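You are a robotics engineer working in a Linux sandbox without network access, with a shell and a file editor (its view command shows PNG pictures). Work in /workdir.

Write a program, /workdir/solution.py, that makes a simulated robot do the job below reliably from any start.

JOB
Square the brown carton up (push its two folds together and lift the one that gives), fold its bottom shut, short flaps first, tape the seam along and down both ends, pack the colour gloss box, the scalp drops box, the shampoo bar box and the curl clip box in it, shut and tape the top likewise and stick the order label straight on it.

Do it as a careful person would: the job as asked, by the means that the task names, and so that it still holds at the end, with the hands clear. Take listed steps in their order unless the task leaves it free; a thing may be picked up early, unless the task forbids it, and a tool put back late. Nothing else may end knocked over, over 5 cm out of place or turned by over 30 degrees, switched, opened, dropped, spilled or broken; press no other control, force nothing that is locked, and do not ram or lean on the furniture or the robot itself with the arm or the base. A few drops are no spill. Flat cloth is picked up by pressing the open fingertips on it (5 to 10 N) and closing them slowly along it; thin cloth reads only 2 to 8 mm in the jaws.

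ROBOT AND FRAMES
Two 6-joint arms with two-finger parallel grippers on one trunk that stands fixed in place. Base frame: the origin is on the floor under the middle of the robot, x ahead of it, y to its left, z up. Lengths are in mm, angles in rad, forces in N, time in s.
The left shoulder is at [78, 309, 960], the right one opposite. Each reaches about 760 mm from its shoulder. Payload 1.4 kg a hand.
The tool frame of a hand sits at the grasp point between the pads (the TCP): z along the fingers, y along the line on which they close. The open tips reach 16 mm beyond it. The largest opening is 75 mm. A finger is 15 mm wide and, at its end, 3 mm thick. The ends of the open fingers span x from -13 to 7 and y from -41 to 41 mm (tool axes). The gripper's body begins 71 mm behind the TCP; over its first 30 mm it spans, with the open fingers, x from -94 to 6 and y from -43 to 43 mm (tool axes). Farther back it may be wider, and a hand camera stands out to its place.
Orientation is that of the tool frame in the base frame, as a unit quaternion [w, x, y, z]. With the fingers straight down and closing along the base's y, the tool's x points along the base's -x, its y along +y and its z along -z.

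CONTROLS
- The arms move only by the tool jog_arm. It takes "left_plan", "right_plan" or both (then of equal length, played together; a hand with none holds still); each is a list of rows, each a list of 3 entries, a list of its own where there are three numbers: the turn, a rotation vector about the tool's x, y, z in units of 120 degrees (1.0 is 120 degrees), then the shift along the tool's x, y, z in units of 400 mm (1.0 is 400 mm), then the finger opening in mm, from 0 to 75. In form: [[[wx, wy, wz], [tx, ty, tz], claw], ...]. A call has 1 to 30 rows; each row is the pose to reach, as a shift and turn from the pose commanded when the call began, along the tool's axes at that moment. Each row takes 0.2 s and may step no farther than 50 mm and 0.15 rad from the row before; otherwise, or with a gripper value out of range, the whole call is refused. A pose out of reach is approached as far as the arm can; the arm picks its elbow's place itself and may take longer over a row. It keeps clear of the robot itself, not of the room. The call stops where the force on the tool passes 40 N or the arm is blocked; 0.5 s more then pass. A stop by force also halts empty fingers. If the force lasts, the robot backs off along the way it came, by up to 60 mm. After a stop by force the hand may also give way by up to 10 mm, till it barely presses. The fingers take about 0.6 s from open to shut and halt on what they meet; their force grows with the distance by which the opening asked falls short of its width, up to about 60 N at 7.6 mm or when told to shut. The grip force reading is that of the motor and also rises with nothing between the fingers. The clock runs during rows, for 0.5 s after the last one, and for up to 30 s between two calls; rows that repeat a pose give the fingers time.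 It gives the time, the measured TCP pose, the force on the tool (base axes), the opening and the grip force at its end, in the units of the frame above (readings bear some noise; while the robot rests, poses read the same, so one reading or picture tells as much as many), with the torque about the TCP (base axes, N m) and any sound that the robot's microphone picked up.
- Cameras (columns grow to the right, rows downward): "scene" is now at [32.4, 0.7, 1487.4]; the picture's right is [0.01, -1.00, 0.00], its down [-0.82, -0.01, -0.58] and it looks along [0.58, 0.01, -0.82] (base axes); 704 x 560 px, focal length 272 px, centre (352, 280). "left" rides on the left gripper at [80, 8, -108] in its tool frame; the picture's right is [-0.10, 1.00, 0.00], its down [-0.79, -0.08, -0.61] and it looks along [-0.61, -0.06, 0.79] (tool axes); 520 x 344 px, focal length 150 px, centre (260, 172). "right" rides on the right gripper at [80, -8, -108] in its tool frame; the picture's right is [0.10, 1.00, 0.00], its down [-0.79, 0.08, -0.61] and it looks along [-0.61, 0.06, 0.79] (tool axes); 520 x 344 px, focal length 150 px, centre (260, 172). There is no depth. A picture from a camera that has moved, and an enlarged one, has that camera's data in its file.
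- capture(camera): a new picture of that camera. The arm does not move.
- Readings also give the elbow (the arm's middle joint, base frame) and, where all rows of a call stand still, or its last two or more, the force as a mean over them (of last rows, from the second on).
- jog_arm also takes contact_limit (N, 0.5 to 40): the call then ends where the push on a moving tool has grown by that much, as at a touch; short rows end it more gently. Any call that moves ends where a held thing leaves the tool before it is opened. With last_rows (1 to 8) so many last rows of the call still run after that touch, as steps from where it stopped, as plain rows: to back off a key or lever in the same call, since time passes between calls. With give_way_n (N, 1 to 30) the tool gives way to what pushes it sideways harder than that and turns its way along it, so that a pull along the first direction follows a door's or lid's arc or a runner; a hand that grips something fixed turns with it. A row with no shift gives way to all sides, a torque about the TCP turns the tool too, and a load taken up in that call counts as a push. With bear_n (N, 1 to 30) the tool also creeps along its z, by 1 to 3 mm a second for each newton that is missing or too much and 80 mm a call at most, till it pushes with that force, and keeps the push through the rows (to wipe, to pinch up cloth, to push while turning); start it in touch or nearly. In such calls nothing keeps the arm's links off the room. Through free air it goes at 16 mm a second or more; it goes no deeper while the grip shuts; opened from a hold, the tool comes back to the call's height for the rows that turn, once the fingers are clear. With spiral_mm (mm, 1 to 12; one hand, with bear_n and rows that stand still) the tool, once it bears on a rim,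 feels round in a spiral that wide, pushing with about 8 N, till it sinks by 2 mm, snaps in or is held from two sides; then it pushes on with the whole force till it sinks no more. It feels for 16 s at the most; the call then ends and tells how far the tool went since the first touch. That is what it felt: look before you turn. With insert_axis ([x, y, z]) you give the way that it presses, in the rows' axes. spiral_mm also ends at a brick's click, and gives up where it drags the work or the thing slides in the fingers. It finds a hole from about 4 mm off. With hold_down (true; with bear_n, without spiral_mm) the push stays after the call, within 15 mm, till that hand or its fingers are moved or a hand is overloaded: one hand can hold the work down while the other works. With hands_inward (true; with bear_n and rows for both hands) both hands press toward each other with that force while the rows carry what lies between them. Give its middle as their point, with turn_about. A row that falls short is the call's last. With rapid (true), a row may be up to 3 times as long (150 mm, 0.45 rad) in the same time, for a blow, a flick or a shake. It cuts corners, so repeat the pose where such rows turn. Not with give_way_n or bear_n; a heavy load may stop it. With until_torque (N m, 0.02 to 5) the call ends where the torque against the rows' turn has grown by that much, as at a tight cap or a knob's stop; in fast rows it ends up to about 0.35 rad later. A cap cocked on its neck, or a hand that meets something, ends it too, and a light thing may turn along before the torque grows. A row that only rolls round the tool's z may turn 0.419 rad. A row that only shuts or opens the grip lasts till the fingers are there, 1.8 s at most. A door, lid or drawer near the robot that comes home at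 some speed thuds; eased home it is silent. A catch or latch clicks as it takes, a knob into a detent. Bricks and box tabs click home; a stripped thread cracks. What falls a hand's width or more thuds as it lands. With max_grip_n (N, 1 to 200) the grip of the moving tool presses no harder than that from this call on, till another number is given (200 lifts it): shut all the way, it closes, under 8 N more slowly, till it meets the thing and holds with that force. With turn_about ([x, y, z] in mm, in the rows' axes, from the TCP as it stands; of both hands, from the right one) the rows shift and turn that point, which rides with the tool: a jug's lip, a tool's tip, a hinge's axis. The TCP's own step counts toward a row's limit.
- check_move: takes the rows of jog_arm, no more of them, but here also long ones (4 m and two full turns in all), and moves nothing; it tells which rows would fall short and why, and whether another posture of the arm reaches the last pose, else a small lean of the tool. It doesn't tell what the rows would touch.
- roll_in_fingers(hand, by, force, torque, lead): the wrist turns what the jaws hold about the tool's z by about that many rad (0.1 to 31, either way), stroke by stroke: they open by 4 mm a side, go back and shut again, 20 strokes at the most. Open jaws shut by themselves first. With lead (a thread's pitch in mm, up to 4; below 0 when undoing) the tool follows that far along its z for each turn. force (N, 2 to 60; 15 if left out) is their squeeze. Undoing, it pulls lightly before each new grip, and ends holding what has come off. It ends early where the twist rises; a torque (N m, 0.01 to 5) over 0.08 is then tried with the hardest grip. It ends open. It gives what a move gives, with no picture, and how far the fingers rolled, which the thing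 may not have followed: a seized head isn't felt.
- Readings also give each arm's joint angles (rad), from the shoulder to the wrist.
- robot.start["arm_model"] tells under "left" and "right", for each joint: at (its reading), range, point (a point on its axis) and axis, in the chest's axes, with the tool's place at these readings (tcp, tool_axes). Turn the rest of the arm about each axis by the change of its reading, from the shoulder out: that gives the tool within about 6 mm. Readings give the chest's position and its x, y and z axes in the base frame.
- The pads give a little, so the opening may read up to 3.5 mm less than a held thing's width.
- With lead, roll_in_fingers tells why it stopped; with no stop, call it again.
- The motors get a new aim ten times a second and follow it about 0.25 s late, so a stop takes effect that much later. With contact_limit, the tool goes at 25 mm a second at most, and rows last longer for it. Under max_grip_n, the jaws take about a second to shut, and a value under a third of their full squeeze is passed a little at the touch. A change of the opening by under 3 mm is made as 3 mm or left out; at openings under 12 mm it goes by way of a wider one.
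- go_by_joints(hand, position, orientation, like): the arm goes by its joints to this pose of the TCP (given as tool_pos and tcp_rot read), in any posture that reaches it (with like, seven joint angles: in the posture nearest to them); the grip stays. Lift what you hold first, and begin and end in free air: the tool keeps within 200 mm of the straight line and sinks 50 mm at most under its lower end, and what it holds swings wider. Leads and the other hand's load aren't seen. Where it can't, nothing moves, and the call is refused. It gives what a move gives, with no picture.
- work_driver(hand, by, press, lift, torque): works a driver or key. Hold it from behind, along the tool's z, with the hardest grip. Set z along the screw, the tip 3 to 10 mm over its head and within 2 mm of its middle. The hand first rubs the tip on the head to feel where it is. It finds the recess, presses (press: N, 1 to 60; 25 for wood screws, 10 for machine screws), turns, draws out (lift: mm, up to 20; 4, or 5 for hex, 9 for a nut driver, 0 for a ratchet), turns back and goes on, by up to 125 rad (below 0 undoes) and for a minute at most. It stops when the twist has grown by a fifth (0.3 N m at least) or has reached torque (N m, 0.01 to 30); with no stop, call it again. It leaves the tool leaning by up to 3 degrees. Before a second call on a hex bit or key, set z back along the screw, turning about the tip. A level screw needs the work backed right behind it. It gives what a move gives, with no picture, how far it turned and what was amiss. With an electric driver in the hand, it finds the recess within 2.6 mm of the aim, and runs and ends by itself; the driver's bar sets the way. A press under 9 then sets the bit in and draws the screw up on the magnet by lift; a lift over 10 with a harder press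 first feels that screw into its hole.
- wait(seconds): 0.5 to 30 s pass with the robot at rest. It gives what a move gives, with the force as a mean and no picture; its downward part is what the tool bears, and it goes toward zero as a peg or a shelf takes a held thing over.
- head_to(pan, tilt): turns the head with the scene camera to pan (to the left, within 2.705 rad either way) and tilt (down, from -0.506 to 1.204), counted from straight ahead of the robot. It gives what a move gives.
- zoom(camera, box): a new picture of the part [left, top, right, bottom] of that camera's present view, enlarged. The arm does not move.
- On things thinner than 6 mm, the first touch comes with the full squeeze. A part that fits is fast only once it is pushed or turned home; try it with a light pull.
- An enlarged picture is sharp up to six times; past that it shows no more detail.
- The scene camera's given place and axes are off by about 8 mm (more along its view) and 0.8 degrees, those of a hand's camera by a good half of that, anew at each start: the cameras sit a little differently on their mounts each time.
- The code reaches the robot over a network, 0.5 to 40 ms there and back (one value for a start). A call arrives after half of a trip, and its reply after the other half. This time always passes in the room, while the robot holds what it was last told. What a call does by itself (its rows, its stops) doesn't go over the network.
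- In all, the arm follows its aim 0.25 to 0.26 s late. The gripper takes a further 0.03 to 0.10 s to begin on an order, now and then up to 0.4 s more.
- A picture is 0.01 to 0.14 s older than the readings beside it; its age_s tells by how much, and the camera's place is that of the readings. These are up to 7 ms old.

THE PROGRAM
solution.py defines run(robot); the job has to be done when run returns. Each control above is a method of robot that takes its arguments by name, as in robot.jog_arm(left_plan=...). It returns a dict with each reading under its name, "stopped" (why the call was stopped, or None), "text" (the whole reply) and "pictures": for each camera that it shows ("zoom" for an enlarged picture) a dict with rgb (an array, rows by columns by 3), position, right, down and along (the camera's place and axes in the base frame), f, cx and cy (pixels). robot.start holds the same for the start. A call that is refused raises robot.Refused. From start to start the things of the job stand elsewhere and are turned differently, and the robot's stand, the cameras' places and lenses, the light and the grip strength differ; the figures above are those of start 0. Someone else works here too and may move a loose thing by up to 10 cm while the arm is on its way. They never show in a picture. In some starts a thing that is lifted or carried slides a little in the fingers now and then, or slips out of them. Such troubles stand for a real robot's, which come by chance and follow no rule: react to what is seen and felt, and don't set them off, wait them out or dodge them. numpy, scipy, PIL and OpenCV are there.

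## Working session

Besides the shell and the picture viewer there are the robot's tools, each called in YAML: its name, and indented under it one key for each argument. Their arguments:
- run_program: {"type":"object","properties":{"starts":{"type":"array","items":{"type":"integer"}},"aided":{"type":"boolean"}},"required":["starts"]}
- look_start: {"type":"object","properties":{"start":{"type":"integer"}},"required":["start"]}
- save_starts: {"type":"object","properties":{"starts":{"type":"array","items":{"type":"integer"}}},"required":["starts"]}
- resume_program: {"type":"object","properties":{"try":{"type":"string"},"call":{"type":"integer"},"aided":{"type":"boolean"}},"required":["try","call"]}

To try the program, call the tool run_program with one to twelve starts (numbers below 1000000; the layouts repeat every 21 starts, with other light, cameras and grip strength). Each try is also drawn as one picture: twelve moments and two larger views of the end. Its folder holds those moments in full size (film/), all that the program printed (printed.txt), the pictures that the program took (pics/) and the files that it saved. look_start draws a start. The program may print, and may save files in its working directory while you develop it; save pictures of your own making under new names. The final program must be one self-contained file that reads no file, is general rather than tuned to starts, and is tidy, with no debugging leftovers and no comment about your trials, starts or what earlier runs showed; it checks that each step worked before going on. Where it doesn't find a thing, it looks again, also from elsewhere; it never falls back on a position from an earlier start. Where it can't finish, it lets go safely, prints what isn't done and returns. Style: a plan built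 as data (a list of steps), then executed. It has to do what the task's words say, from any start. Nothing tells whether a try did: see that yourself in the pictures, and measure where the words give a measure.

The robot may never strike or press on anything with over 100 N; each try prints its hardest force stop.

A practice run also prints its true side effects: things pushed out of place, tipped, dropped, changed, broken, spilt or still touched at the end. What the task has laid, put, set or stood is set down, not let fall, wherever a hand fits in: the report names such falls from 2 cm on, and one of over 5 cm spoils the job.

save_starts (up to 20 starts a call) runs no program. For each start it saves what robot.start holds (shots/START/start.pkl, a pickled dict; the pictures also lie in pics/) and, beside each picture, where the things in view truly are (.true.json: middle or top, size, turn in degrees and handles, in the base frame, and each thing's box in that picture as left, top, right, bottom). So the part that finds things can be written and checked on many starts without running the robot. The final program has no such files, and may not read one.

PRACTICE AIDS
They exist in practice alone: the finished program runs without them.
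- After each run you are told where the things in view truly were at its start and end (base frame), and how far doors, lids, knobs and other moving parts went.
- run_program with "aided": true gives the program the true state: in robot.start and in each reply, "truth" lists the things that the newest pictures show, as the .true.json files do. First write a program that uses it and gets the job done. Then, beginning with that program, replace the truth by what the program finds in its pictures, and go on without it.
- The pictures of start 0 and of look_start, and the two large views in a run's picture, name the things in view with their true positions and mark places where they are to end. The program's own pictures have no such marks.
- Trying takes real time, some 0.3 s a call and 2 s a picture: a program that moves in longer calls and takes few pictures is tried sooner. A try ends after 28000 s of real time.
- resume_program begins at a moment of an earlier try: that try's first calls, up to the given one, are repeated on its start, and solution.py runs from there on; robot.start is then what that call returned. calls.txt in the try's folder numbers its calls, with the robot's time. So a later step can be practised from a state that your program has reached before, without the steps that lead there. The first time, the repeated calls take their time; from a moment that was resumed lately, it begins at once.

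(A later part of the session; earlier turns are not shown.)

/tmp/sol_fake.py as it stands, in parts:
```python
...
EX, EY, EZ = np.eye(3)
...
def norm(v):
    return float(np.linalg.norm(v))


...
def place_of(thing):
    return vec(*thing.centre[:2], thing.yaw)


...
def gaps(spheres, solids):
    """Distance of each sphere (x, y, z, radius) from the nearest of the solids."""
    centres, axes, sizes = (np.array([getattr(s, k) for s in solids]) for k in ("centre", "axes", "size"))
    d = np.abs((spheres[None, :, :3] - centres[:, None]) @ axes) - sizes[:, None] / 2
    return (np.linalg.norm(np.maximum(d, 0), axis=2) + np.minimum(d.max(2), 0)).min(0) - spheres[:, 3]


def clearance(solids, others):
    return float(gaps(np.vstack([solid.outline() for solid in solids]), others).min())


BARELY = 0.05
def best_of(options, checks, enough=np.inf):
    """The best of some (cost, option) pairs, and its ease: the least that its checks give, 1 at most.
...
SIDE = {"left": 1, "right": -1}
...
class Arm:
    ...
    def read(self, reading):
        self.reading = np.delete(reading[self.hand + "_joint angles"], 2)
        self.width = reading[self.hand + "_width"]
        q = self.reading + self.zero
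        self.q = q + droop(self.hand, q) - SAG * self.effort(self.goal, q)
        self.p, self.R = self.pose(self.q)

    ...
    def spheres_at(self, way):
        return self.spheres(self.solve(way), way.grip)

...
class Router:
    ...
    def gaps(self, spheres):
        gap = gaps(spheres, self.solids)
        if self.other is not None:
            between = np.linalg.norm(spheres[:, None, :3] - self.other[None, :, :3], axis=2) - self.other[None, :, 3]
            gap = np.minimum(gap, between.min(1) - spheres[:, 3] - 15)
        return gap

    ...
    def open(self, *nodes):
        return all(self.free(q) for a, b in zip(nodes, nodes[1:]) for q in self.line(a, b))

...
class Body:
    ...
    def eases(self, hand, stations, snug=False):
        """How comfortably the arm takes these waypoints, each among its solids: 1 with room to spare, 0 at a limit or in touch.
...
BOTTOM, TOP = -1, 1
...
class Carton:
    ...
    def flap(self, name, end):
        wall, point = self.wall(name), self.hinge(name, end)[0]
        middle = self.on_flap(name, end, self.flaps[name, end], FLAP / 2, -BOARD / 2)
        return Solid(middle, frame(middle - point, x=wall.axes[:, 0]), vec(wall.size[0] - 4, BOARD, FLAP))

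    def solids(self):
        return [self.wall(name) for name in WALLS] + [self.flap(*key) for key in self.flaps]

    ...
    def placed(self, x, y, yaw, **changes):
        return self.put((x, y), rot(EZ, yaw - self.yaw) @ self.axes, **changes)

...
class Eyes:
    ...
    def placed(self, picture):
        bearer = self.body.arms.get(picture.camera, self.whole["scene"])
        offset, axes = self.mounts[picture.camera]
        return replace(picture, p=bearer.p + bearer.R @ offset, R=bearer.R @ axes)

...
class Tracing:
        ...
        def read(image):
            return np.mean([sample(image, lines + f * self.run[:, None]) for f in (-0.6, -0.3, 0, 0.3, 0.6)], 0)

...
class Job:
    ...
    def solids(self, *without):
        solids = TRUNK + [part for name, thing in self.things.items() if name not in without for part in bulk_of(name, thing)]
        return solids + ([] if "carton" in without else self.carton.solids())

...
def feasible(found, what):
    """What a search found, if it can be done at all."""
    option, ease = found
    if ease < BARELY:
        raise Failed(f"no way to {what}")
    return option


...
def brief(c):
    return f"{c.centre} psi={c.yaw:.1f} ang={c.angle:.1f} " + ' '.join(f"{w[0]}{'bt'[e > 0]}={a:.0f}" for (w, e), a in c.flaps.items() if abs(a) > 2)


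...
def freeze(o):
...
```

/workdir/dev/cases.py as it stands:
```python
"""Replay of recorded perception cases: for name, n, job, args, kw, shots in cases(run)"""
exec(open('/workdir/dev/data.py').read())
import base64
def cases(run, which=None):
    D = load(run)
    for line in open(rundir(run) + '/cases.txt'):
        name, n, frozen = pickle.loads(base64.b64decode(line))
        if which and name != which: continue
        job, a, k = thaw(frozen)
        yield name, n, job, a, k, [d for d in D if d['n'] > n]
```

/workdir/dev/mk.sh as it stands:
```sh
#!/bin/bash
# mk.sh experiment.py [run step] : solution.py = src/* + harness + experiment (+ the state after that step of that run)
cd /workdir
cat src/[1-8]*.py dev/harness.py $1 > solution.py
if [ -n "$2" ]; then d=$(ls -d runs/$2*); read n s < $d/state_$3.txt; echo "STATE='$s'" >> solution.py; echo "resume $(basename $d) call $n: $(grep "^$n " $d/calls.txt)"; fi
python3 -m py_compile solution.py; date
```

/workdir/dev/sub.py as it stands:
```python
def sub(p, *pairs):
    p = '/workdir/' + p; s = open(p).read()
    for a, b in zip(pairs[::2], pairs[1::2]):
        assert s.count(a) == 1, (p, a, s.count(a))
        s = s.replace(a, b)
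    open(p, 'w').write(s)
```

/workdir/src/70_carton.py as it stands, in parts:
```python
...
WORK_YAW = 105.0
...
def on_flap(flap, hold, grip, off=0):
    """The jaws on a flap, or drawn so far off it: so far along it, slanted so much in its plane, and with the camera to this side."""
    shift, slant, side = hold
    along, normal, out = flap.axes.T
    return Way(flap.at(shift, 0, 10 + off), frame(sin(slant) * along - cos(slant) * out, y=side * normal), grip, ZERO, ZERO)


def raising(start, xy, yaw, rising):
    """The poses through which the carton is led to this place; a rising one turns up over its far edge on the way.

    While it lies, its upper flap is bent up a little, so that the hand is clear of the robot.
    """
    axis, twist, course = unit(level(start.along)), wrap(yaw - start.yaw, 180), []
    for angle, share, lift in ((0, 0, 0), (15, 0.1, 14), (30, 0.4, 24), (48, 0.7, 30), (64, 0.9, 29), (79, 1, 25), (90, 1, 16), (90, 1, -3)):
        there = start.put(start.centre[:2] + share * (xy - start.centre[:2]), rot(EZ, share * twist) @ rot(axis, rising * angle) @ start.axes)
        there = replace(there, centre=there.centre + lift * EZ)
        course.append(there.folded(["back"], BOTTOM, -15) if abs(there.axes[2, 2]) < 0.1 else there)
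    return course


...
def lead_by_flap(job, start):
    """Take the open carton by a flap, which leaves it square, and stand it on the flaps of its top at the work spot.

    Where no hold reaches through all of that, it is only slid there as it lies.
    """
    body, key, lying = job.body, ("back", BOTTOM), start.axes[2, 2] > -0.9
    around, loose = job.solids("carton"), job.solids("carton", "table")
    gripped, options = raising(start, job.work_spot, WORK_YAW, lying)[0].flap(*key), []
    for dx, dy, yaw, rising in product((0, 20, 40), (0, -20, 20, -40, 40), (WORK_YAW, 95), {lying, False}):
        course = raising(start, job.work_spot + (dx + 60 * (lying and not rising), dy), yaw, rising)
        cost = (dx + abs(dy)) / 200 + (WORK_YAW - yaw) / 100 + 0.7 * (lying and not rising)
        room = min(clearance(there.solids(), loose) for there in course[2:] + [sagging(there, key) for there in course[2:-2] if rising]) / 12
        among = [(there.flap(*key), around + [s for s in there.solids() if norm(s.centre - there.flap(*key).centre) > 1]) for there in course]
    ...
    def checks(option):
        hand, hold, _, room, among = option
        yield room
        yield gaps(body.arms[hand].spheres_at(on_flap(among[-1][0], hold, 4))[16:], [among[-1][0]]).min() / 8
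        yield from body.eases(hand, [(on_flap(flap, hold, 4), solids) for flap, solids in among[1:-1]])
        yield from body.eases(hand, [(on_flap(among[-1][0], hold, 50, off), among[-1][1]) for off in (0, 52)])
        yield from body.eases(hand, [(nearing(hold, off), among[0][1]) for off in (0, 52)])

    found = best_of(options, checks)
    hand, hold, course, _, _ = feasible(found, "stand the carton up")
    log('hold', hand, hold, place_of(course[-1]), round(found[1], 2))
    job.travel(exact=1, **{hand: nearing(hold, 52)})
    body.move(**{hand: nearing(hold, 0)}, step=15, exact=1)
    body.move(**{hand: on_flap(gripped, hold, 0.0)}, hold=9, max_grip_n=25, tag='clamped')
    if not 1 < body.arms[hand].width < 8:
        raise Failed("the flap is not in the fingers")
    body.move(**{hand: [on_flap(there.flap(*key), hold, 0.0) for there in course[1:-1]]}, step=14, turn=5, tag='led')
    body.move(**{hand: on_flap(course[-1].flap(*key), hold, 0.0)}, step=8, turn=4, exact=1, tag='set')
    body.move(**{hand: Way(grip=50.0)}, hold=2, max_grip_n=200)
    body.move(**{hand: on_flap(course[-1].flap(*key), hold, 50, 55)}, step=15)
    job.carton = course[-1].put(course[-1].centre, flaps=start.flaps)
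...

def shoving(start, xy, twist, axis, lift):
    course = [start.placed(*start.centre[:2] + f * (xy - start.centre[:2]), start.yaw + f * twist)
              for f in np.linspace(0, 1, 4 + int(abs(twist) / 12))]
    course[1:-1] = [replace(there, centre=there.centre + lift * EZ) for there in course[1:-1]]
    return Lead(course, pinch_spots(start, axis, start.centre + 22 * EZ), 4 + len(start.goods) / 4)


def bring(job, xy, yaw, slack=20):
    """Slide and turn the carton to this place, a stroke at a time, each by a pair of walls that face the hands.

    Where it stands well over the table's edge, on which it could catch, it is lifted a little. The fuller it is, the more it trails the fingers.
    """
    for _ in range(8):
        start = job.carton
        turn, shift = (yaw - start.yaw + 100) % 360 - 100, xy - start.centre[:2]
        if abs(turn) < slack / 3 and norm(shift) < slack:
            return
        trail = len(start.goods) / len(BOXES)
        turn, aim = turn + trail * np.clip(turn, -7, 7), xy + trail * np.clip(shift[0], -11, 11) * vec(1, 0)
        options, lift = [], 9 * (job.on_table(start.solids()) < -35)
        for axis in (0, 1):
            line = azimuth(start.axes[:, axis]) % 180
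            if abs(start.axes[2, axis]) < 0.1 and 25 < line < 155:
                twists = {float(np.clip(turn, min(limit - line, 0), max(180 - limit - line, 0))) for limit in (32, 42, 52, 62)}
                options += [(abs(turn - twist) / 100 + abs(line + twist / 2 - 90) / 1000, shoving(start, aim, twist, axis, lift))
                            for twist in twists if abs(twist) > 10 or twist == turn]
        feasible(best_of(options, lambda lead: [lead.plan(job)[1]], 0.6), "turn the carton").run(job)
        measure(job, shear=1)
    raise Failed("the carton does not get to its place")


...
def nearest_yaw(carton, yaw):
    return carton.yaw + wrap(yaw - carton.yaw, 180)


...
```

```bash
cd /workdir; cat src/72_flaps.py src/76_pack.py src/78_label.py
```

```text
# ---------------------------------------------------------------- folding flaps

FACING = dict(zip(WALLS, WALLS[2:] + WALLS[:2]))
SPRINGS_BACK_TO = 0.6


@dataclass
class Touch:
    """Fingertips on the outer face of a flap at some angle, so far from its crease and from its middle; a radius under 0 is on the wall.

    They push so hard, dipping by so much from square to the face, and add this force as a brace; a push under 0 is a gap of so many mm.
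    A firm touch presses the flap on the goods and is not to move it. A padded one is made with one pad of the open jaws,
    which does not slip as the fingers' sides do. A hooked one reaches over the flap and draws it by its edge.
    A diving one leans the hand outward until it has to go down into the carton.
    A straddling one is made with one fingertip on a short flap, while the other is outside the long wall beside it.
    """
    key: tuple
    angle: float
    push: float
    radius: float
    aside: float = 0.0
    firm: bool = False
    dip: float = 0.0
    brace: np.ndarray = field(default_factory=lambda: ZERO)
    manner: str = "plain"

    def on(self, carton, R, **changes):
        touch, (hinge, on, inward) = replace(self, **changes), carton.hinge(*self.key)
        crease, central = carton.wall(self.key[0]).axes[:, 0], unit(level(carton.centre - hinge))
        square, way = (cos(angle) * across - sin(angle) * on for angle, across in ((touch.angle, inward), (touch.angle + self.dip, central)))
        point = carton.on_flap(*self.key, touch.angle, self.radius) + self.aside * crease
        force = (touch.push * way + touch.brace) * (touch.push > 0)
        if self.manner == "diving":
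            R = rot(np.cross(inward, on), np.interp(touch.angle, (100, 132), (16, 0))) @ R
        tip = touching(point, square, R, touch.push).tip
        if self.manner not in ("padded", "straddling"):
            return tip_at(tip, R, 0.0, force)
        grip, beyond = (38, inward) if self.manner == "padded" else (WIDTH / 2 + 4.5 - abs(self.aside), self.aside * crease)
        grip = min(grip + 1.6 * max(-touch.push, 0), OPEN)
        jaws = tip_at(tip + (grip / 2 + 3) * np.sign(R[:, 1] @ beyond) * R[:, 1], R, grip, force)
        return replace(jaws, torque=np.cross(tip - jaws.p, force) / 1000)

    def stances(self, carton):
        """The tool axes with which it may be made."""
        crease, inward, _ = carton.wall(self.key[0]).axes.T

        def pointing(slants):
            return [np.tan(np.radians(lean)) * inward + np.tan(np.radians(tilt)) * crease - EZ for lean, tilt in slants]

        steep = pointing(np.multiply(grid((8, 33, 4), (-24, 25, 6)), 1 if self.key[0] in SHORT else (1.25, 1.75)))
        return {"plain": downward(60),
                "hooked": [R for R in downward(60) if R[:, 2] @ inward < -0.2],
                "padded": [frame(z, y=side * inward) for z in steep for side in (1, -1)],
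                "diving": [frame(z, x=side * (inward - EZ / 5)) for z in steep for side in (1, -1)],
                "straddling": [frame(z, x=inward) for z in pointing(grid((38, 43, 4), (-4, 7, 5)) * vec(1, -np.sign(self.aside)))]}[self.manner]


def bending(carton, key, angles, aside=0.0, manner=None):
    """The touches that bend a flap on from where it rests through these angles, or till it lies on the goods.

    A long flap is pushed somewhat downward from the start, or the carton would tip over; the near one by a pad, the far one by its edge.
    """
    rest, limit, dip = carton.flaps[key], free_swing(carton, key), 24 * (key[0] in LONG)
    manner = manner or ("padded" if carton.hinge(*key)[2][0] > 0 else "hooked")
    return [Touch(key, max(angle, rest), 4 * np.clip((angle - rest) / 14, 0, 1), 52 + 4 * (manner == "padded"), aside, dip=np.clip(34 - angle, 0, dip), manner=manner)
            if angle <= limit else Touch(key, limit, 10, 52, firm=True, manner=manner) for angle in angles]


def propping(touches):
    """The touches on the facing wall that take up the level push of these."""
    return [Touch((FACING[touch.key[0]], touch.key[1]), 0, max(touch.push * cos(touch.angle), 0.5), -12) for touch in touches]


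def holding(carton, short, long, angles, nearer):
    """Both hands' touches where one presses a short flap down on the goods, out of the way of the long flap that the other then bends,
    and props the facing wall.

    The other pushes so much nearer to it than the middle, and toward it, or the carton would turn between them.
    """
    (crease, inward, _), (along, across, _) = (carton.wall(key[0]).axes.T for key in (short, long))
    swing, aside = free_swing(carton, short), 48 - 60 * sin(max(carton.flaps[FACING[long[0]], long[1]], 0))
    presses = [Touch(short, angle, push, 32, aside * np.sign(across @ crease), True, min(98 - angle, 0), manner="straddling")
               for angle, push in zip(np.linspace(SPRINGS_BACK_TO * swing - 8, swing + 6, 6), (0, 1, 3, 5, 8, 11))]
    touches = bending(carton, long, angles, -nearer * np.sign(inward @ along))
    toward = (nearer + 32 - LENGTH / 2) / WIDTH * inward
    pushes = [touch.push * cos(touch.angle + touch.dip) for touch in touches]
    return ([replace(touches[0], push=-7)] * len(presses) + [replace(touch, brace=push * toward) for touch, push in zip(touches, pushes)],
            presses + [replace(presses[-1], brace=-push * (across + toward)) for push in pushes])


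def stages(first, last):
    return [*np.arange(first, last, 9), last, last]


def free_swing(carton, key):
    """How far a flap can be bent before it meets the goods, up to as far as it needs."""
    goods = [carton.shell.bears(box) for box in carton.goods.values()]
    return next((angle - 2 for angle in range(92, 149, 2) if goods and clearance([carton.folded(key[:1], key[1], angle).flap(*key)], goods) < 0), 148)


def bent(carton, touches, k, share=1.0):
    """The carton with the flaps as both hands' touches have them at this stage."""
    angles = {course[k].key: course[k].angle for course in touches.values() if course[k].radius > 0}
    return replace(carton, flaps={**carton.flaps, **{key: max(share * angle, carton.flaps[key]) for key, angle in angles.items()}})


def plan_folding(job, touches):
    """The tool axes with which the hands go through these touches; and the ease."""
    carton, last = job.carton, len(touches["left"]) - 1
    among = {k: job.solids("carton") + bent(carton, touches, k).solids() for k in (0, *range(last - 2, 1, -2))}

    def station(touch, axes, k):
        way = touch.on(carton, axes, push=max(touch.push, 0) * (1 if touch.firm else 2) if k else -22)
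        return replace(way, grip=way.grip + 24 * (touch.manner == "straddling")), among[k]

    return job.aim(lambda h, axes: [station(touches[h][k], axes, k) for k in among], {h: course[0].stances(carton) for h, course in touches.items()})


def work_through(job, touches, R):
    """Lead the hands from stage to stage, and give the last one reached.

    What a crease takes is not known, and a finger that went on without its flap would slide down it: so at each stage they push harder till it follows.
    Pads that have taken hold draw the open tube square, so that the short flaps pass between the long walls.
    """
    body, effort, lag = job.body, 1.0, 0.0
    for k in range(1, len(touches["left"])):
        stage = {h: course[k] for h, course in touches.items()}
        working = [h for h, touch in stage.items() if touch.push > 0 and not touch.firm]
        for _ in range(10):
            ways = {h: touch.on(job.carton, R[h], push=touch.push * (effort if h in working else 1), brace=effort * touch.brace) for h, touch in stage.items()}
            try:
                body.move(**ways, step=5, hold=1)
            except Crowded:
                effort *= 0.8
                break
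            lag = sum((ways[h].p - body.arms[h].p) @ ways[h].force for h in working) / max([norm(ways[h].force) for h in working], default=1)
            log(f'  trace {k} f={effort:.1f} lag={lag:.0f}', *[f"{h[0]} a={stage[h].angle:.0f} e={(body.arms[h].p - ways[h].p).round()}" for h in SIDE])
            effort = float(np.clip(effort + lag / 25, 0.5, 3.5))
            if lag < 6:
                break
        if lag > 12 or max(arm.miss()[0] for arm in body.arms.values()) > 36:
            break
        if all(touch.manner == "padded" and touch.push > 2 and touch.key[1] == BOTTOM for touch in stage.values()):
            job.carton = job.carton.squarer(5)
    return k


def fold(job, pairs):
    """Go through the easiest of these pairs of touches, each with its cost, whose pushes balance, and hold on till the creases have set;
    whether they got to the end."""
    body = job.body
    choices = [(cost, dict(zip(SIDE, order))) for cost, pair in pairs for order in (pair, pair[::-1])]
    choices = [(cost, touches) for cost, touches in choices if np.subtract(*(touches[h][0].on(job.carton, DOWN).p[1] for h in SIDE)) > -90]
    touches = feasible(best_of(choices, lambda touches: [plan_folding(job, touches)[1]]), "fold the flaps")
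    R = plan_folding(job, touches)[0]
    log('fold', {h: (course[-1].key, course[-1].aside) for h, course in touches.items()})

    def at(k, push, share=1.0):
        return {h: course[k].on(job.carton, R[h], angle=share * course[k].angle, push=push) for h, course in touches.items()}

    job.travel(exact=1, **at(0, -22))
    planned = job.carton
    if norm(glimpse(job, shear=1).centre - planned.centre) > 15 or abs(wrap(job.carton.yaw - planned.yaw)) > 6:
        raise Failed("the carton has moved")
    body.move(**at(0, -7), exact=2, tag='near')
    last = work_through(job, touches, R)
    body.wait(5)
    job.carton = bent(job.carton, touches, last, SPRINGS_BACK_TO)
    for push, share in ((0, 0.83), (0, 0.66), (0, 0.5), (-16, 0.45)):
        body.move(**at(last, push, share), step=10)
    return last > len(touches["left"]) - 3


def flap_angles(job, names, end, guess):
    """Measure these flaps, and the long ones in any case; each of these may also stand at about this angle."""
    job.park()
    carton = job.carton
    shapes = [replace(carton, flaps={**carton.flaps, **{(name, end): angle for name, angle in zip(names, angles) if angle is not None}})
              for angles in product((None, guess), repeat=len(names))]
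    carton = measure(job, *shapes[1:], flaps=[(name, end) for name in WALLS if name in LONG + names], shear=2)
    return [carton.flaps[name, end] for name in names]


def fold_short(job, end):
    """A flap springs back by two fifths, so the short ones are bent well past shut: else the long ones would catch on their corners.

    They are begun with the pads: fingers that slip would slide down them, and the open tube would fold up between them.
    """
    if end == BOTTOM:
        stand_up(job)
    else:
        bring(job, job.work_spot, nearest_yaw(measure(job), WORK_YAW), 30)
    for manner, under, last in (("padded", 30, 72), ("diving", 180, 148)):
        rests = {(name, end): job.carton.flaps[name, end] for name in SHORT if job.carton.flaps[name, end] < under}
        courses = [bending(job.carton, key, stages(min(rests.values()), last), manner=manner) for key in rests]
        if courses:
            through = fold(job, [(0, courses if len(courses) == 2 else (*courses, propping(*courses)))])
            if min(flap_angles(job, SHORT, end, 0)) < 30 or not through:
                raise Failed("the short flaps do not stay down")


def fold_long(job, end):
    """One after the other, while the other hand props the facing wall, or holds down a short flap till a long one keeps it down.

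    The carton is turned each time so that the two arms have room beside each other.
    """
    def is_far(key):
        return job.carton.hinge(*key)[2] @ heading(15) < 0

    risen = [name for name in SHORT if free_swing(job.carton, (name, end)) < 135]
    for tries in range(5):
        courses = {(name, end): stages(angle, 87) for name, angle in zip(LONG, flap_angles(job, LONG, end, 10)) if angle < 42}
        if not courses:
            return
        if tries == len(courses) == 2:
            fold_short(job, end)
        if risen and len(courses) == 2:
            bring(job, job.work_spot, nearest_yaw(job.carton, 78), 24)
            fold(job, [((35 - nearer) / 80 + 0.3 * is_far(key), holding(job.carton, (risen[0], end), key, angles, nearer))
                       for key, angles in courses.items() for nearer in (35, 20)])
        else:
            bring(job, job.work_spot, nearest_yaw(job.carton, 100 if any(map(is_far, courses)) else 135), 36)
            fold(job, [(0, (touches, propping(touches))) for touches in (bending(job.carton, *course) for course in courses.items())])
        job.carton = job.carton.folded(risen, end, 86)
    raise Failed("the long flaps do not fold")


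def on_seam(carton, along, above=0.0, aside=0.0):
    """A point on the upper end of the standing carton, so far from its middle toward the robot's left and away from it."""
    d = seam_way(carton)
    return carton.centre + along * d + aside * np.cross(d, EZ) + ((HEIGHT + BOARD) / 2 + above) * EZ


def hold_shut(job, end, beside, force=14):
    """Press the long flaps down with the left hand's fingers astride the seam, and keep them so, clear of the right hand at this waypoint."""
    body, carton = job.body, job.carton
    shut = carton.folded(WALLS, end, 90)
    among = job.solids("carton") + shut.solids()

    def at(R, above, grip, share=0.0):
        return tip_at(on_seam(carton, 76, above), R, grip, -share * force * EZ)

    R = feasible(job.aim(lambda h, axes: [(at(axes, above, 44), among) if h == "left" else (beside, TRUNK) for above in (0, 30, 60)],
                         {"left": astride(np.cross(seam_way(carton), EZ)), "right": [beside.R]}), "hold the flaps")["left"]
    job.travel(exact=1, left=at(R, 64, 70))
    body.move(left=[at(R, 36, 70), at(R, 22, 58, 0.5), at(R, 10, 46, 0.8), at(R, 1, 40, 1)], step=6, hold=2, tag='shut')
    job.carton = shut
    untaped = not any((name, end) in job.taped for name in SHORT)
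    flaps = glimpse(job, *(shut.folded([name], end, 50) for name in LONG if untaped), shear=1).flaps
    if body.left.tip[2] - on_seam(carton, 76)[2] > 12 or min(flaps[name, end] for name in LONG) < 90:
        raise Failed("the long flaps do not shut")


# ---------------------------------------------------------------- packing

# Two stacks at the right end leave room to bend the left flap well past shut.
# Each box's place along the seam and aside, the height of what it lies on, and how it is tipped to keep the fingers off the wall.
SLOTS = dict(zip(BOXES, ((-42, 26, 0, 5), (-50, -26, 0, 5), (-60, 27, 36, 8), (-60, -30, 36, 8))))


def slot(carton, name, tipped=False):
    along, aside, under, tip = SLOTS[name]
    x, y, _ = on_seam(carton, along, 0, aside)
    box = standing(x, y, TABLE + 2 * BOARD + 0.75 + under, azimuth(seam_way(carton)) - 90, BOXES[name])
    return replace(box, axes=box.axes @ rot(EY, -np.sign(aside) * tip), centre=box.centre + sin(tip) * 18 * EZ) if tipped else box


def plan_packing(job, name):
    return best_carry(job, name, job.things[name], either_way(slot(job.carton, name, True)))


def pack(job, name):
    bring(job, job.packing_spot, nearest_yaw(measure(job), WORK_YAW))
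    find(job, name)
    for _ in range(3):
        if plan_packing(job, name)[1] > 0.25:
            break
        set_aside(job, name)
    how = feasible(plan_packing(job, name), f"pack the {name}")
    carry(job, name, *how)
    box = seen_from(job, how[0], name, slot(job.carton, name))
    del job.things[name]
    job.carton.goods[name] = job.carton.shell.local(box or slot(job.carton, name))




# ---------------------------------------------------------------- labelling

PINCH, TACK = vec(-42, 23, 0), vec(36, 0, 0)
PITCHES = (0, 10, 20, 30)


def label_holds():
    """The ways to take the label by its faces, at a corner that stands off the feeder."""
    axes = [(side, frame(heading(-side * slant), y=up * EZ)) for side, slant, up in product((1, -1), (0, 15, 30, 45, 60), (1, -1))]
    return [Hold(PINCH * (1, side, 1) - R @ vec(-3, 0, TIP), R, 0, 28) for side, R in axes]


def pitched(label, pitch):
    """The label as it would point if it did not bend, with the held end pitched down so much."""
    axes = label.axes @ rot(EY, pitch)
    return Solid(label.at(PINCH[0], 0, 0) - PINCH[0] * axes[:, 0], axes, label.size)


def label_places(carton, hold):
    """The label along the seam on either long flap, with the held corner at the carton's edge."""
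    ways = unit(level(carton.along)) * [[1], [-1]]
    return [Solid(on_seam(carton, 0, 0.5) + 36 * np.sign(hold.p[1]) * np.cross(EZ, x), frame(EZ, x=x), vec(*KINDS[LABEL].size)) for x in ways]


def laying(hold, place, pitch):
    """The waypoints that bring the label down to this place, backward, so that its drooping end trails."""
    way = hold.on(pitched(place, pitch), 0)
    return [way.moved(ahead * place.axes[:, 0] + above * EZ) for ahead, above in ((15 + pitch, 65 + pitch), (5 + pitch / 2, 30 + pitch / 2), (0, 6))]


def plan_pressing(job, hand, points, beside, solids, lean=48):
    """The tool axes with which a hand presses on these points, clear of the other hand at this waypoint; and the ease."""
    def stations(h, R):
        return [(touching(point, -EZ, R, 9), solids) if h == hand else (beside, TRUNK) for point in points[:4:3] + points[-4::3]]

    R, ease = job.aim(stations, {hand: downward(lean), OTHER[hand]: [beside.R]})
    return R.get(hand), ease


def best_laying(job, hand, hold, carton):
    """The label's place on this carton and its pitch with which this hold lays it most easily, for the other hand to tack it; and the ease."""
    solids = job.solids("carton", LABEL) + carton.solids()

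    def checks(option):
        ways = laying(hold, *option)
        yield from job.body.eases(hand, [(way.moved(2 * EZ), solids) for way in ways], True)
        yield plan_pressing(job, OTHER[hand], [option[0].at(*TACK)], ways[-1], solids, 12)[1]

    return best_of([(pitch / 150, (place, pitch)) for place in label_places(carton, hold) for pitch in PITCHES], checks)


def plan_labelling(job):
    """The hand, its hold and pitch at the feeder, and where the carton is to stand; and the ease."""
    label, start, around = job.things[LABEL], job.carton, job.solids("carton", LABEL)
    stands = [(0, start)] + [(0.05 + abs(twist) / 400, start.placed(*job.work_spot, start.yaw + twist)) for twist in (20, 40, 60)]

    def checks(option):
        hand, hold, pitch, there = option
        pick = hold.on(pitched(label, pitch))
        yield from job.body.eases(hand, [(way, around + there.solids()) for way in (pick, pick.moved(-45 * unit(level(pick.R[:, 2]))))], True)
        yield best_laying(job, hand, hold, there)[1]

    return best_of([(cost + pitch / 150, (hand, hold, pitch, there)) for hand, hold, pitch, (cost, there) in product(SIDE, label_holds(), PITCHES, stands)], checks)


def take_label(job):
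    body, label = job.body, find(job, LABEL)
    hand, hold, pitch, there = feasible(plan_labelling(job), "take the label")
    log('LABEL', hand, np.sign(hold.p[1]), 'slant', round(azimuth(hold.R[:,2])), 'cam', round(azimuth(hold.R[:,0])), 'pitch', pitch)
    bring(job, there.centre[:2], there.yaw, 30)
    pick = hold.on(pitched(label, pitch))
    job.travel(exact=1, **{hand: pick.moved(-45 * unit(level(pick.R[:, 2])))})
    body.move(**{hand: pick}, step=10, exact=2, tag='round')
    body.move(**{hand: Way(grip=0.0)}, hold=6, tag='shut')
    body.move(**{hand: [Way(pick.p + label.axes @ shift) for shift in (vec(-20, 0, 30), vec(-50, 0, 110))]}, step=6, tag='peel')
    job.held = Held(LABEL, hand, hold, label, Solid(pick.p, pick.R, ZERO).local(pitched(label, pitch)))
    body.arms[hand].load = load_of(LABEL, job.held.seat)
    del job.things[LABEL]


def check_feeder(job):
    label = job.held.origin
    if KINDS[LABEL].confirm(place_of(label), [job.eyes.look("scene", label.centre, 300)], job.screens(LABEL)) is not None:
        job.body.arms[job.held.hand].load, job.held, job.things[LABEL] = Load(), None, label
        raise Failed("the label is still on the feeder")


def label_on_carton(job, near, sure):
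    """The label as the head sees it on the carton near this place; None if it is not there."""
    kind = replace(KINDS[LABEL], foot=near.centre[2], sure=sure)
    found = kind.confirm(place_of(near), [job.eyes.look("scene", near.centre, 300)], [])
    log('   label', near.centre, round(near.yaw, 1), found, truth_of(job, LABEL), truth_of(job, 'brown carton'))
    return None if found is None else kind.at(*found)


def press_on(job, hand, points):
    """Press on one point after the other, and stay on the last."""
    R = feasible(plan_pressing(job, hand, points, job.body.arms[OTHER[hand]].goal, job.solids()), "press the label down")
    job.travel(**{hand: touching(points[0], -EZ, R, -35)})
    job.body.move(**{hand: touching(points[0], -EZ, R, -8)}, exact=2, tag='near')
    job.body.move(**{hand: [touching(point, -EZ, R, push) for point in points for push in (-8, 0, 9, 9, 9, 0, -8)][:-2]}, hold=2, tag='pressed')


def straighten(job, goal, pitch):
    """Shift and turn the hand that holds the label over the carton till the label shows where it should be."""
    aim = goal
    for _ in range(3):
        seen = label_on_carton(job, goal.moved(2 * EZ), 0.6)
        if seen is None or abs(goal.local(seen).centre[1]) < 4 and abs(goal.local(seen).yaw) < 2:
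            return
        aim = aim.moved(-goal.local(seen).centre[1] * goal.axes[:, 1], -goal.local(seen).yaw)
        job.body.move(**{job.held.hand: laying(job.held.hold, aim, pitch)[-1]}, step=3, turn=2, exact=2)


def lay_label(job):
    """Lay the label on the carton and let go while the other hand tacks it down. Once it touches, it must not be lifted: the carton would come along."""
    measure(job)
    if not job.held:
        take_label(job)
    body, hand, hold = job.body, job.held.hand, job.held.hold
    arm, (goal, pitch) = body.arms[hand], feasible(best_laying(job, hand, hold, job.carton), "lay the label")
    log('   lay pitch', pitch)
    job.travel(exact=1, **{hand: laying(hold, goal, pitch)[0]})
    check_feeder(job)
    with suppress(Failed):
        body.move(**{hand: laying(hold, goal, pitch)[1:]}, step=5, exact=2, tag='laid')
        arm.load = Load()
        straighten(job, goal, pitch)
        press_on(job, OTHER[hand], [goal.at(*TACK)])
    job.held, job.things[LABEL] = None, goal
    body.move(**{hand: Way(arm.goal.p + 4 * EZ, grip=12.0)}, hold=3)
    body.move(**{hand: arm.goal.moved(45 * (EZ / 4 - arm.goal.R[:, 2]))}, step=5, tag='out')
    body.move(**{OTHER[hand]: body.arms[OTHER[hand]].goal.moved(35 * EZ, ZERO)}, step=12)


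def press_label(job):
    """Press the label down all over, from the tacked end on."""
    job.park()
    carton, label = measure(job), label_on_carton(job, job.things[LABEL], 0.7)
    if label is None:
        raise Failed("the label is not on the carton")
    points = [label.at(along, (-1)**k * aside, 0) for k, along in enumerate(range(48, -49, -16)) for aside in (-27, -9, 9, 27)]
    hand = max(SIDE, key=lambda hand: plan_pressing(job, hand, points, job.body.arms[OTHER[hand]].goal, job.solids())[1])
    press_on(job, hand, points)
    job.body.move(**{hand: job.body.arms[hand].goal.moved(35 * EZ, ZERO)}, step=12)
    job.park()
    carton, label = measure(job), label_on_carton(job, label, 0.7)
    if label is None or abs(wrap(label.yaw - carton.yaw, 180)) > 6:
        raise Failed("the label is not straight on the carton")
```

```bash
cd /workdir; cat src/62_survey.py; sleep 400; cat /tmp/dry105.txt
```

```text
# ---------------------------------------------------------------- the first look round

# Joint angles that show the table from many sides and tell each joint's error from the others', well above what lies there.
POSTURES = {
    "left": [(-0.17, 1.2, 0.63, 1.24, 0.41, 0.94), (0.65, 0.6, 0.86, 1.3, 1.88, 1.24), (1.05, 0.82, 0.94, 1.23, 2.56, 1.65),
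             (0.08, 0.31, 2.66, -1.27, 0.78, 1.67), (0.52, -0.03, 2.76, -1.2, 1.46, 1.48), (-0.1, 0.48, 2.34, -1.15, 0.32, -1.11),
             (0.19, 0.12, 2.8, -1.2, 0.72, -1.73), (1.13, 0.95, 1.13, 1.23, 2.78, -0.91), (1.05, 0.77, 1.2, 1.23, 2.18, -0.58),
             (0.29, 0.54, 1.44, 1.2, 1.06, -1.67)],
    "right": [(-0.62, 0.75, 1.43, 1.29, 0.66, 0.88), (-0.55, 0.41, 2.07, 1.02, 0.35, 1.37), (0.73, 0.9, 0.85, 1.14, 2.18, 0.29),
              (0.76, 0.84, 0.61, 0.91, 2.85, 1.85), (-0.04, 0.09, 2.51, -1.25, 0.61, 1.37), (0.81, -0.22, 2.81, -1.15, 2.08, 0.88),
              (0.24, -0.02, 2.81, -1.29, 2.4, -0.73), (1.11, 0.28, 2.61, -0.99, 2.8, -1.69), (0.72, 0.55, 1.76, 1.19, 2.91, -1.71),
              (0.11, 0.36, 1.23, 1.32, 1.51, -1.21)]}
IN_FRONT = ((250, 850), (-500, 450))
UNSEEN = TRUNK + [standing(800, 0, 0, 0, (1150, 2000, 835)), standing(800, -250, 0, 0, (440, 700, 1030))]


def look_round(job):
    """Take pictures from the head and from both hands, and learn the robot's own errors from them."""
    body, eyes = job.body, job.eyes

    def shot(picture):
        arm = body.arms.get(picture.camera)
        return picture, arm and arm.reading, landmarks(picture)

    body.travel(UNSEEN, **PARKED)
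    eyes.turn_head(-0.15, 0.95)
    shots = [shot(eyes.look("scene", vec(*spot), 620)) for spot in ((720, -230, 860), (560, 100, 770), (500, -420, 760))]
    for hand, postures in POSTURES.items():
        for q in postures:
            body.travel(UNSEEN, **{hand: Way(*body.arms[hand].pose(q))})
            shots.append(shot(eyes.look(hand)))
        body.travel(UNSEEN, **{hand: PARKED[hand]})
    return calibrate(eyes, shots)


def set_level(job, pictures):
    """The pictures do not tell how high the robot stands, but the height at which the things on the table then show does."""
    rises = []
    for kind in (FLAT_KIND, *(KINDS[name] for name in BOXES)):
        for place in kind.guesses(IN_FRONT, pictures[0])[:1]:
            place, score = fit(kind.parts, np.r_[place, 0], (8, 8, 5, 8), pictures, [], kind.tint, (30, 10, 4))
            rises += [place[3]] * (score > kind.sure)
    if len(rises) < 2:
        raise Failed("the things of the job are not to be seen")
    log('rises', np.array(rises))
    drop = np.median(rises) * EZ
    job.eyes.correct({**job.eyes.mounts, "scene": (job.eyes.mounts["scene"][0] - drop @ job.eyes.whole["scene"].R, job.eyes.mounts["scene"][1])},
                     {hand: (arm.zero, arm.shift - drop) for hand, arm in job.body.arms.items()})
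    return [replace(picture, p=picture.p - drop) for picture in pictures]


def survey(job):
    pictures = look_round(job)
    pictures = set_level(job, [job.eyes.look("scene")] + pictures)

    def seek(name, kind, area):
        place = kind.seek(area, pictures, [])
        if place is None:
            raise Failed(f"the {name} is not to be seen")
        return place

    def note(name, area):
        job.things[name] = KINDS[name].at(*seek(name, KINDS[name], area))

    note("table", ((500, 850), (-420, 50)))
    (near, far), (right, left) = job.top()
    note("leaflet", ((near + 300, far - 70), (right + 200, left - 200)))
    for name in (LABEL, GUN, *BOXES):
        note(name, job.top())
    job.carton = job.carton.placed(*seek("carton", FLAT_KIND, job.top(40)))
    job.things["label feeder"] = KINDS["label feeder"].at(*job.things[LABEL].at(26, 0, 0)[:2], job.things[LABEL].yaw)
0 9 carries 0 warn == gunback done #848 t=1710.9 cpu=0.3
1 8 carries 1 warn == gunback done #824 t=1679.9 cpu=0.3
3 8 carries 1 warn == gunback done #799 t=1620.6 cpu=0.3
2 8 carries 4 warn == gunback done #810 t=1664.5 cpu=0.3
4 8 carries 3 warn == gunback done #830 t=1696.9 cpu=0.3
5 10 carries 1 warn == gunback done #845 t=1706.4 cpu=0.3
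```

```bash
cd /workdir; grep -n "square done" runs/103_start74/out.txt; sed -n '/square done/,$p' runs/103_start74/out.txt | cut -c1-220 | head -60; sed -n 1,140p src/30_things.py
```

```text
83:== square done #248 t=479.4 cpu=33.8
== square done #248 t=479.4 cpu=33.8
  seen #249 [ 458.5 -221.5  818.5] psi=72.6 ang=91.6  s=[0.52, 0.5, 0.29, 0.4, 0.52, 0.52] moved=[-1.1 -3.5] 0.4
  TRUE  #249 [ 467.6 -221.8  818.7] psi=72.6 ang=90.8  up=[0.1 0.1] n=10
hold left (-50, 40, 1) [ 416.7 -110.   105. ] 1.0
  clamped #257 t=507.4 l tip=[ 393.6 -157.7  909.7] e=[ 1.4 -0.8  5.1] re=[ 0.1 -1.4 -0.4] w=2.8
  led #258 t=512.5 l tip=[ 493.9  -69.1 1015.3] e=[ 12.7 -18.1  50. ] re=[-6.  -8.3 -1.7] w=3.1
  ?? led #258 l e=[ 12.7 -18.1  50. ] p=[ 489.9  -57.9 1026. ] q=[0.61, 0.63, 0.98, 0.79, 1.12, -0.6] dq=[-0.6  3.2  1.6  5.1  0.9  0.8] cmd=[-0.9  4.6  0.8  6.2  0.1  1.5] apart=397 trunk=142
  set #260 t=515.2 l tip=[ 495.2  -77.4 1010.1] e=[ 13.9 -25.8  63.1] re=[-8.9 -9.4 -2.5] w=3.1
  ?? set #260 l e=[ 13.9 -25.8  63.1] p=[ 491.2  -65.6 1020.1] q=[0.61, 0.61, 1.08, 0.67, 1.09, -0.59] dq=[-0.6  4.1  1.3  7.2  2.8  0.2] cmd=[-0.9  5.6  2.6  8.3  3.8  0.8] apart=395 trunk=143
  STOP 261 stopped in row 1 (left hand): the force on the tool passed its limit at 42 N (the readings are from after the stop); the commanded pose is now the measured one
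MISHAP stand a hand has run into something or lost its hold # 261
  seen #276 [379.2 -80.7 818.4] psi=111.3 ang=87.7  s=[0.09, 0.21, 0.15, 0.22, 0.21, 0.22, 0.15, 0.55, 0.54, 0.44, 0.56, 0.55] moved=[-79.3 140.8] 38.7
  TRUE  #276 [383.7 -78.3 819. ] psi=112.6 ang=87.7  up=[-1.1 -0.7] n=3
MISHAP stand no way to stand the carton up # 276
  seen #286 [378.3 -79.1 818.3] psi=111.1 ang=85.8  s=[0.5, 0.5, 0.4, 0.42, 0.5, 0.49] moved=[-0.9  1.5] -0.2
  TRUE  #286 [384.  -79.1 818.5] psi=112.4 ang=85.8  up=[-1.6 -0.1] n=3
MISHAP stand no way to stand the carton up # 286
  seen #296 [378.3 -79.1 818.3] psi=111.1 ang=85.8  s=[0.5, 0.5, 0.26, 0.42, 0.51, 0.45] moved=[0. 0.] 0.0
  TRUE  #296 [384.  -79.1 818.5] psi=112.4 ang=85.8  up=[-1.6 -0.1] n=3
MISHAP stand no way to stand the carton up # 296
# ---------------------------------------------------------------- the things of the job

TABLE = 740.0
LENGTH, WIDTH, HEIGHT, BOARD, FLAP = 220.0, 150.0, 96.0, 3.5, 76.0
WALLS = ("front", "right", "back", "left")
LONG, SHORT = WALLS[::2], WALLS[1::2]
BOTTOM, TOP = -1, 1
BOXES = {"colour gloss box": (36, 125, 36), "scalp drops box": (36, 100, 36), "shampoo bar box": (50, 70, 30), "curl clip box": (45, 65, 25)}
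LABEL = "order label"
TRUNK = [standing(0, 0, 0, 0, (100, 100, 1550)), standing(10, 0, 822, 0, (324, 884, 49))]


@dataclass
class Carton:
    """Its axes run along the front wall from right to left, from front to back, and from bottom to top.

    The angle between its walls is 2 when it is flat; a flap's angle is 0 in line with its wall and 90 when shut.
    """
    centre: np.ndarray
    axes: np.ndarray
    angle: float = 90.0
    flaps: dict = field(default_factory=lambda: dict.fromkeys(product(WALLS, (BOTTOM, TOP)), 0.0))
    goods: dict = field(default_factory=dict)

    @property
    def shell(self):
        return Solid(self.centre, self.axes, vec(LENGTH, WIDTH, HEIGHT))

    @property
    def along(self):
        return self.axes[:, 0]

    @property
    def yaw(self):
        return azimuth(self.along)

    def creases(self):
        """The middles of the four creases between the walls, from the front wall's left end round."""
        long, short = LENGTH * self.along, WIDTH * (sin(self.angle) * self.axes[:, 1] - cos(self.angle) * self.along)
        return [self.centre + (i * long + j * short) / 2 for i, j in ((1, -1), (-1, -1), (-1, 1), (1, 1))]

    def wall(self, name):
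        """A wall, with its x along it, its y inward and its z toward the top."""
        k = WALLS.index(name)
        a, b = (self.creases() * 2)[k:k + 2]
        axes = frame(self.axes[:, 2], x=a - b)
        return Solid((a + b) / 2 - axes[:, 1] * BOARD / 2, axes, vec(norm(a - b), BOARD, HEIGHT - (0, 8)[k % 2]))

    def hinge(self, name, end):
        """The middle of a flap's crease, the way its wall runs on from there, and the way inward."""
        wall = self.wall(name)
        return wall.at(0, 0, end * wall.size[2] / 2), end * wall.axes[:, 2], wall.axes[:, 1]

    def on_flap(self, name, end, angle, radius, off=0.0):
        """A point so far from a flap's crease and so far off its outer face, with the flap at this angle."""
        point, on, inward = self.hinge(name, end)
        return point + radius * (cos(angle) * on + sin(angle) * inward) + (BOARD / 2 + off) * (sin(angle) * on - cos(angle) * inward)

    def flap(self, name, end):
        wall, point = self.wall(name), self.hinge(name, end)[0]
        middle = self.on_flap(name, end, self.flaps[name, end], FLAP / 2, -BOARD / 2)
        return Solid(middle, frame(middle - point, x=wall.axes[:, 0]), vec(wall.size[0] - 4, BOARD, FLAP))

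    def solids(self):
        return [self.wall(name) for name in WALLS] + [self.flap(*key) for key in self.flaps]

    def holds(self, thing):
        return self.axes[2, 2] > 0.9 and bool((np.abs(self.shell.local(thing).centre[:2]) < self.shell.size[:2] / 2).all())

    def floor(self):
        return min(solid.corners()[:, 2].min() for solid in self.solids())

    def put(self, xy, axes=None, **changes):
        """The same carton at rest on the table somewhere else."""
        there = replace(self, centre=vec(xy[0], xy[1], 0), axes=self.axes if axes is None else axes, **changes)
        return replace(there, centre=there.centre + (TABLE - there.floor()) * EZ)

    def placed(self, x, y, yaw, **changes):
        return self.put((x, y), rot(EZ, yaw - self.yaw) @ self.axes, **changes)

    def folded(self, names, end, angle):
        return replace(self, flaps={**self.flaps, **{(name, end): angle for name in names}})

    def sheared(self, angle):
        """At another angle, with the front wall where it is."""
        there = replace(self, angle=angle)
        return replace(there, centre=self.centre + self.creases()[0] - there.creases()[0])

    def squarer(self, most):
        """Standing, nearer to square by up to so much, with its end walls moved sideways."""
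        gain = np.clip(90 - self.angle, -most, most)
        return self.placed(*self.centre[:2], self.yaw + gain * np.sign(self.axes[2, 2]), angle=self.angle + gain)


# The tape gun, in its own axes: from the handle to the roller, toward the blade's side, and up as it lies.
GUN, GUN_WEIGHT, GUN_MASS_CENTRE = "tape gun", 4.5, vec(18, -2, -2)
HANDLE, ROLL, ROLLER = vec(-50, -17.5, -4), vec(36, 10, -2), vec(141.5, -49.5, -2)
GUN_SPHERES = np.array([(u, -17.5, -2, 18) for u in range(-140, -30, 22)] + [(*(ROLL + 30 * heading(a)), 33) for a in range(0, 360, 60)]
                       + [(141.5, -49.5, n, 13) for n in (-16, 0, 16)] + [(100, -30, -18, 18), (122, -35, -14, 17), (122, -32, 12, 15)])
```

```bash
cd /workdir; cp src/70_carton.py /tmp/70_before.py; python3 - <<'E'
exec(open('/workdir/dev/sub.py').read())
sub('src/70_carton.py', '''def raising(start, xy, yaw, rising):
    """The poses through which the carton is led to this place; a rising one turns up over its far edge on the way.

    While it lies, its upper flap is bent up a little, so that the hand is clear of the robot.
    """''', '''def raising(start, xy, yaw, rising):
    """The poses through which the carton is led to this place; a rising one turns up over its far edge on the way.

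    While it lies, its upper flap is bent up a little, so that the hand is clear of the robot.
    """''')
E
cat > /tmp/s74.py <<'E'
exec(open('/workdir/dev/cases.py').read())
import time
name,n,job,a,k,shots=list(cases('103_start74','measure'))[-1]
start=job.carton; print(brief(start), job.work_spot)
body=job.body
around, loose = job.solids("carton"), job.solids("carton", "table")
def test(start,key):
    options=[]
    for dx, dy, yaw in product((0, 20, 40), (0, -20, 20, -40, 40), (WORK_YAW, 95)):
        course = raising(start, job.work_spot + (dx + 60, dy), yaw, False)
        cost = (dx + abs(dy)) / 200 + (WORK_YAW - yaw) / 100
        room = min(clearance(there.solids(), loose) for there in course[2:]) / 12
        among = [(there.flap(*key), around + [s for s in there.solids() if norm(s.centre - there.flap(*key).centre) > 1]) for there in course]
        options += [(cost + (abs(shift) + abs(slant)) / 500, (hand, (shift, slant, side), course, room, among))
                    for hand, shift, slant, side in product(SIDE, (0, -25, 25, -50, 50), range(-60, 61, 10), (1, -1))]
    def checks(option):
        hand, hold, _, room, among = option
        yield room
        yield gaps(body.arms[hand].spheres_at(on_flap(among[-1][0], hold, 4))[16:], [among[-1][0]]).min() / 8
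        yield from body.eases(hand, [(on_flap(flap, hold, 4), solids) for flap, solids in among[1:-1]])
        yield from body.eases(hand, [(on_flap(among[k][0], hold, 50, off), among[k][1]) for off in (0, 52) for k in (0,-1)])
    o,e=best_of(options,checks)
    return o and (o[0],o[1],place_of(o[2][-1]).round()),round(e,2)
for place in (place_of(start),(380,-200,80),(360,-120,95)):
    s=start.placed(*place)
    for key in product(('back','left','right'),(BOTTOM,TOP)):
        t=time.time(); print(place,key,test(s,key),round(time.time()-t,1))
E
OMP_NUM_THREADS=1 python3 /tmp/s74.py 2>&1 | tail -22; cat /tmp/dry105.txt
```

```text
[378.3 -79.1 818.3] psi=111.1 ang=85.8  [ 416.7 -150. ]
[378.3 -79.1 111.1] ('back', -1) (('right', (25, 20, -1), array([ 477., -190.,  105.])), -1.14) 4.2
[378.3 -79.1 111.1] ('back', 1) (('left', (-25, 60, 1), array([ 477., -170.,  105.])), np.float64(-1.85)) 5.2
[378.3 -79.1 111.1] ('left', -1) (('left', (50, -60, -1), array([ 477., -170.,  105.])), -1.82) 5.4
[378.3 -79.1 111.1] ('left', 1) (('left', (-50, -60, -1), array([ 477., -190.,  105.])), np.float64(-1.57)) 4.9
[378.3 -79.1 111.1] ('right', -1) (('left', (50, 50, -1), array([ 477., -170.,   95.])), np.float64(-1.35)) 4.9
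[378.3 -79.1 111.1] ('right', 1) (('left', (-25, 60, -1), array([ 477., -170.,  105.])), np.float64(-2.12)) 4.8
(380, -200, 80) ('back', -1) (('left', (-25, 60, 1), array([ 477., -170.,   95.])), np.float64(0.55)) 6.1
(380, -200, 80) ('back', 1) (('left', (0, -10, -1), array([ 477., -150.,  105.])), -5.01) 9.1
(380, -200, 80) ('left', -1) (('left', (50, -50, -1), array([ 477., -170.,  105.])), -1.66) 7.5
(380, -200, 80) ('left', 1) (('left', (-50, -60, -1), array([ 477., -170.,  105.])), -1.66) 6.5
(380, -200, 80) ('right', -1) (('right', (-50, 60, -1), array([ 477., -170.,  105.])), np.float64(-1.67)) 7.8
(380, -200, 80) ('right', 1) (('left', (-25, 60, -1), array([ 477., -150.,   95.])), -2.24) 6.7
(360, -120, 95) ('back', -1) (('right', (-25, -20, -1), array([ 477., -170.,   95.])), -1.42) 6.2
(360, -120, 95) ('back', 1) (('left', (0, 60, 1), array([ 497., -170.,   95.])), np.float64(-2.38)) 6.3
(360, -120, 95) ('left', -1) (('left', (50, -60, -1), array([ 477., -170.,  105.])), np.float64(-1.82)) 7.7
(360, -120, 95) ('left', 1) (('left', (-25, -60, -1), array([ 477., -170.,  105.])), -1.7) 5.6
(360, -120, 95) ('right', -1) (('right', (-50, 60, -1), array([ 477., -170.,  105.])), np.float64(-1.67)) 6.7
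(360, -120, 95) ('right', 1) (('left', (-25, 60, -1), array([ 477., -170.,  105.])), np.float64(-2.11)) 6.1
0 9 carries 0 warn == gunback done #848 t=1710.9 cpu=0.3
1 8 carries 1 warn == gunback done #824 t=1679.9 cpu=0.3
3 8 carries 1 warn == gunback done #799 t=1620.6 cpu=0.3
2 8 carries 4 warn == gunback done #810 t=1664.5 cpu=0.3
4 8 carries 3 warn == gunback done #830 t=1696.9 cpu=0.3
5 10 carries 1 warn == gunback done #845 t=1706.4 cpu=0.3
```

```bash
cd /workdir; python3 - <<'E'
exec(open('/workdir/dev/sub.py').read())
sub('src/70_carton.py', '''    Where no hold reaches through all of that, it is only slid there as it lies.
    """''', '''    Where no hold reaches through all of that, it is only slid there as it lies; failing that, pinched low down, where that does not shear it.
    """''',
'''    found = best_of(options, checks)
    hand, hold, course, _, _ = feasible(found, "stand the carton up")
''', '''    found = best_of(options, checks)
    if found[1] < BARELY and lying:
        return bring(job, job.work_spot + (65, -20), nearest_yaw(start, 95), 30, -55)
    hand, hold, course, _, _ = feasible(found, "stand the carton up")
''',
'''def shoving(start, xy, twist, axis, lift):''', '''def shoving(start, xy, twist, axis, lift, height):''',
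'''start.centre + 22 * EZ), 4 + len''', '''start.centre + height * EZ), 4 + len''',
'''def bring(job, xy, yaw, slack=20):
    """Slide and turn the carton to this place, a stroke at a time, each by a pair of walls that face the hands.
''', '''def bring(job, xy, yaw, slack=20, height=22):
    """Slide and turn the carton to this place, a stroke at a time, each by a pair of walls that face the hands, so high above its middle.
''',
'''shoving(start, aim, twist, axis, lift))''', '''shoving(start, aim, twist, axis, lift, height))''')
E
grep -n "shoving(" src/*.py dev/*.py | head
cat > dev/x31.py <<'E'
STEPS=[('survey',survey),('room',make_room),('square',square_up),('stand',stand_up),('short',fold_short,BOTTOM)]
RETRY=True
E
cat > /tmp/st74.py <<'E'
exec(open('/workdir/dev/cases.py').read())
for name,n,job,a,k,shots in cases('103_start74','measure'):
    if n>=270: print(n, brief(job.carton))
cs=[c for c in cases('103_start74','measure') if c[1]>=280]
name,n,job,a,k,shots=cs[0]
print(n)
job.body.last={}
open('/workdir/runs/103_start74/state_near.txt','w').write(f"{n} "+base64.b64encode(pickle.dumps(('square',n,freeze(job)))).decode())
E
OMP_NUM_THREADS=1 python3 /tmp/st74.py; cat /tmp/dry105.txt; sed -n 280,288p runs/103_start74/calls.txt
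```

```text
src/70_carton.py:263:def shoving(start, xy, twist, axis, lift, height):
src/70_carton.py:287:                options += [(abs(turn - twist) / 100 + abs(line + twist / 2 - 90) / 1000, shoving(start, aim, twist, axis, lift, height))
271 [ 458.5 -221.5  818.5] psi=72.6 ang=91.6 
285 [379.2 -80.7 818.4] psi=111.3 ang=87.7 
295 [378.3 -79.1 818.3] psi=111.1 ang=85.8 
285
0 9 carries 0 warn == gunback done #848 t=1710.9 cpu=0.3
1 8 carries 1 warn == gunback done #824 t=1679.9 cpu=0.3
3 8 carries 1 warn == gunback done #799 t=1620.6 cpu=0.3
2 8 carries 4 warn == gunback done #810 t=1664.5 cpu=0.3
4 8 carries 3 warn == gunback done #830 t=1696.9 cpu=0.3
5 10 carries 1 warn == gunback done #845 t=1706.4 cpu=0.3
6 9 carries 1 warn == gunback done #827 t=1670.6 cpu=0.3
7 8 carries 2 warn == gunback done #809 t=1639.2 cpu=0.3
280 558.3 s jog_arm
281 559.1 s go_by_joints
282 559.8 s go_by_joints
283 560.5 s jog_arm
284 561.2 s go_by_joints
285 562.0 s go_by_joints
286 562.0 s zoom
287 577.0 s go_by_joints
288 577.8 s go_by_joints
```

```bash
cd /workdir; dev/mk.sh dev/x31.py 103_start74 near
```

```text
resume 103_start74 call 285: 285 562.0 s go_by_joints
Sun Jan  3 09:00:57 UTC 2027
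```

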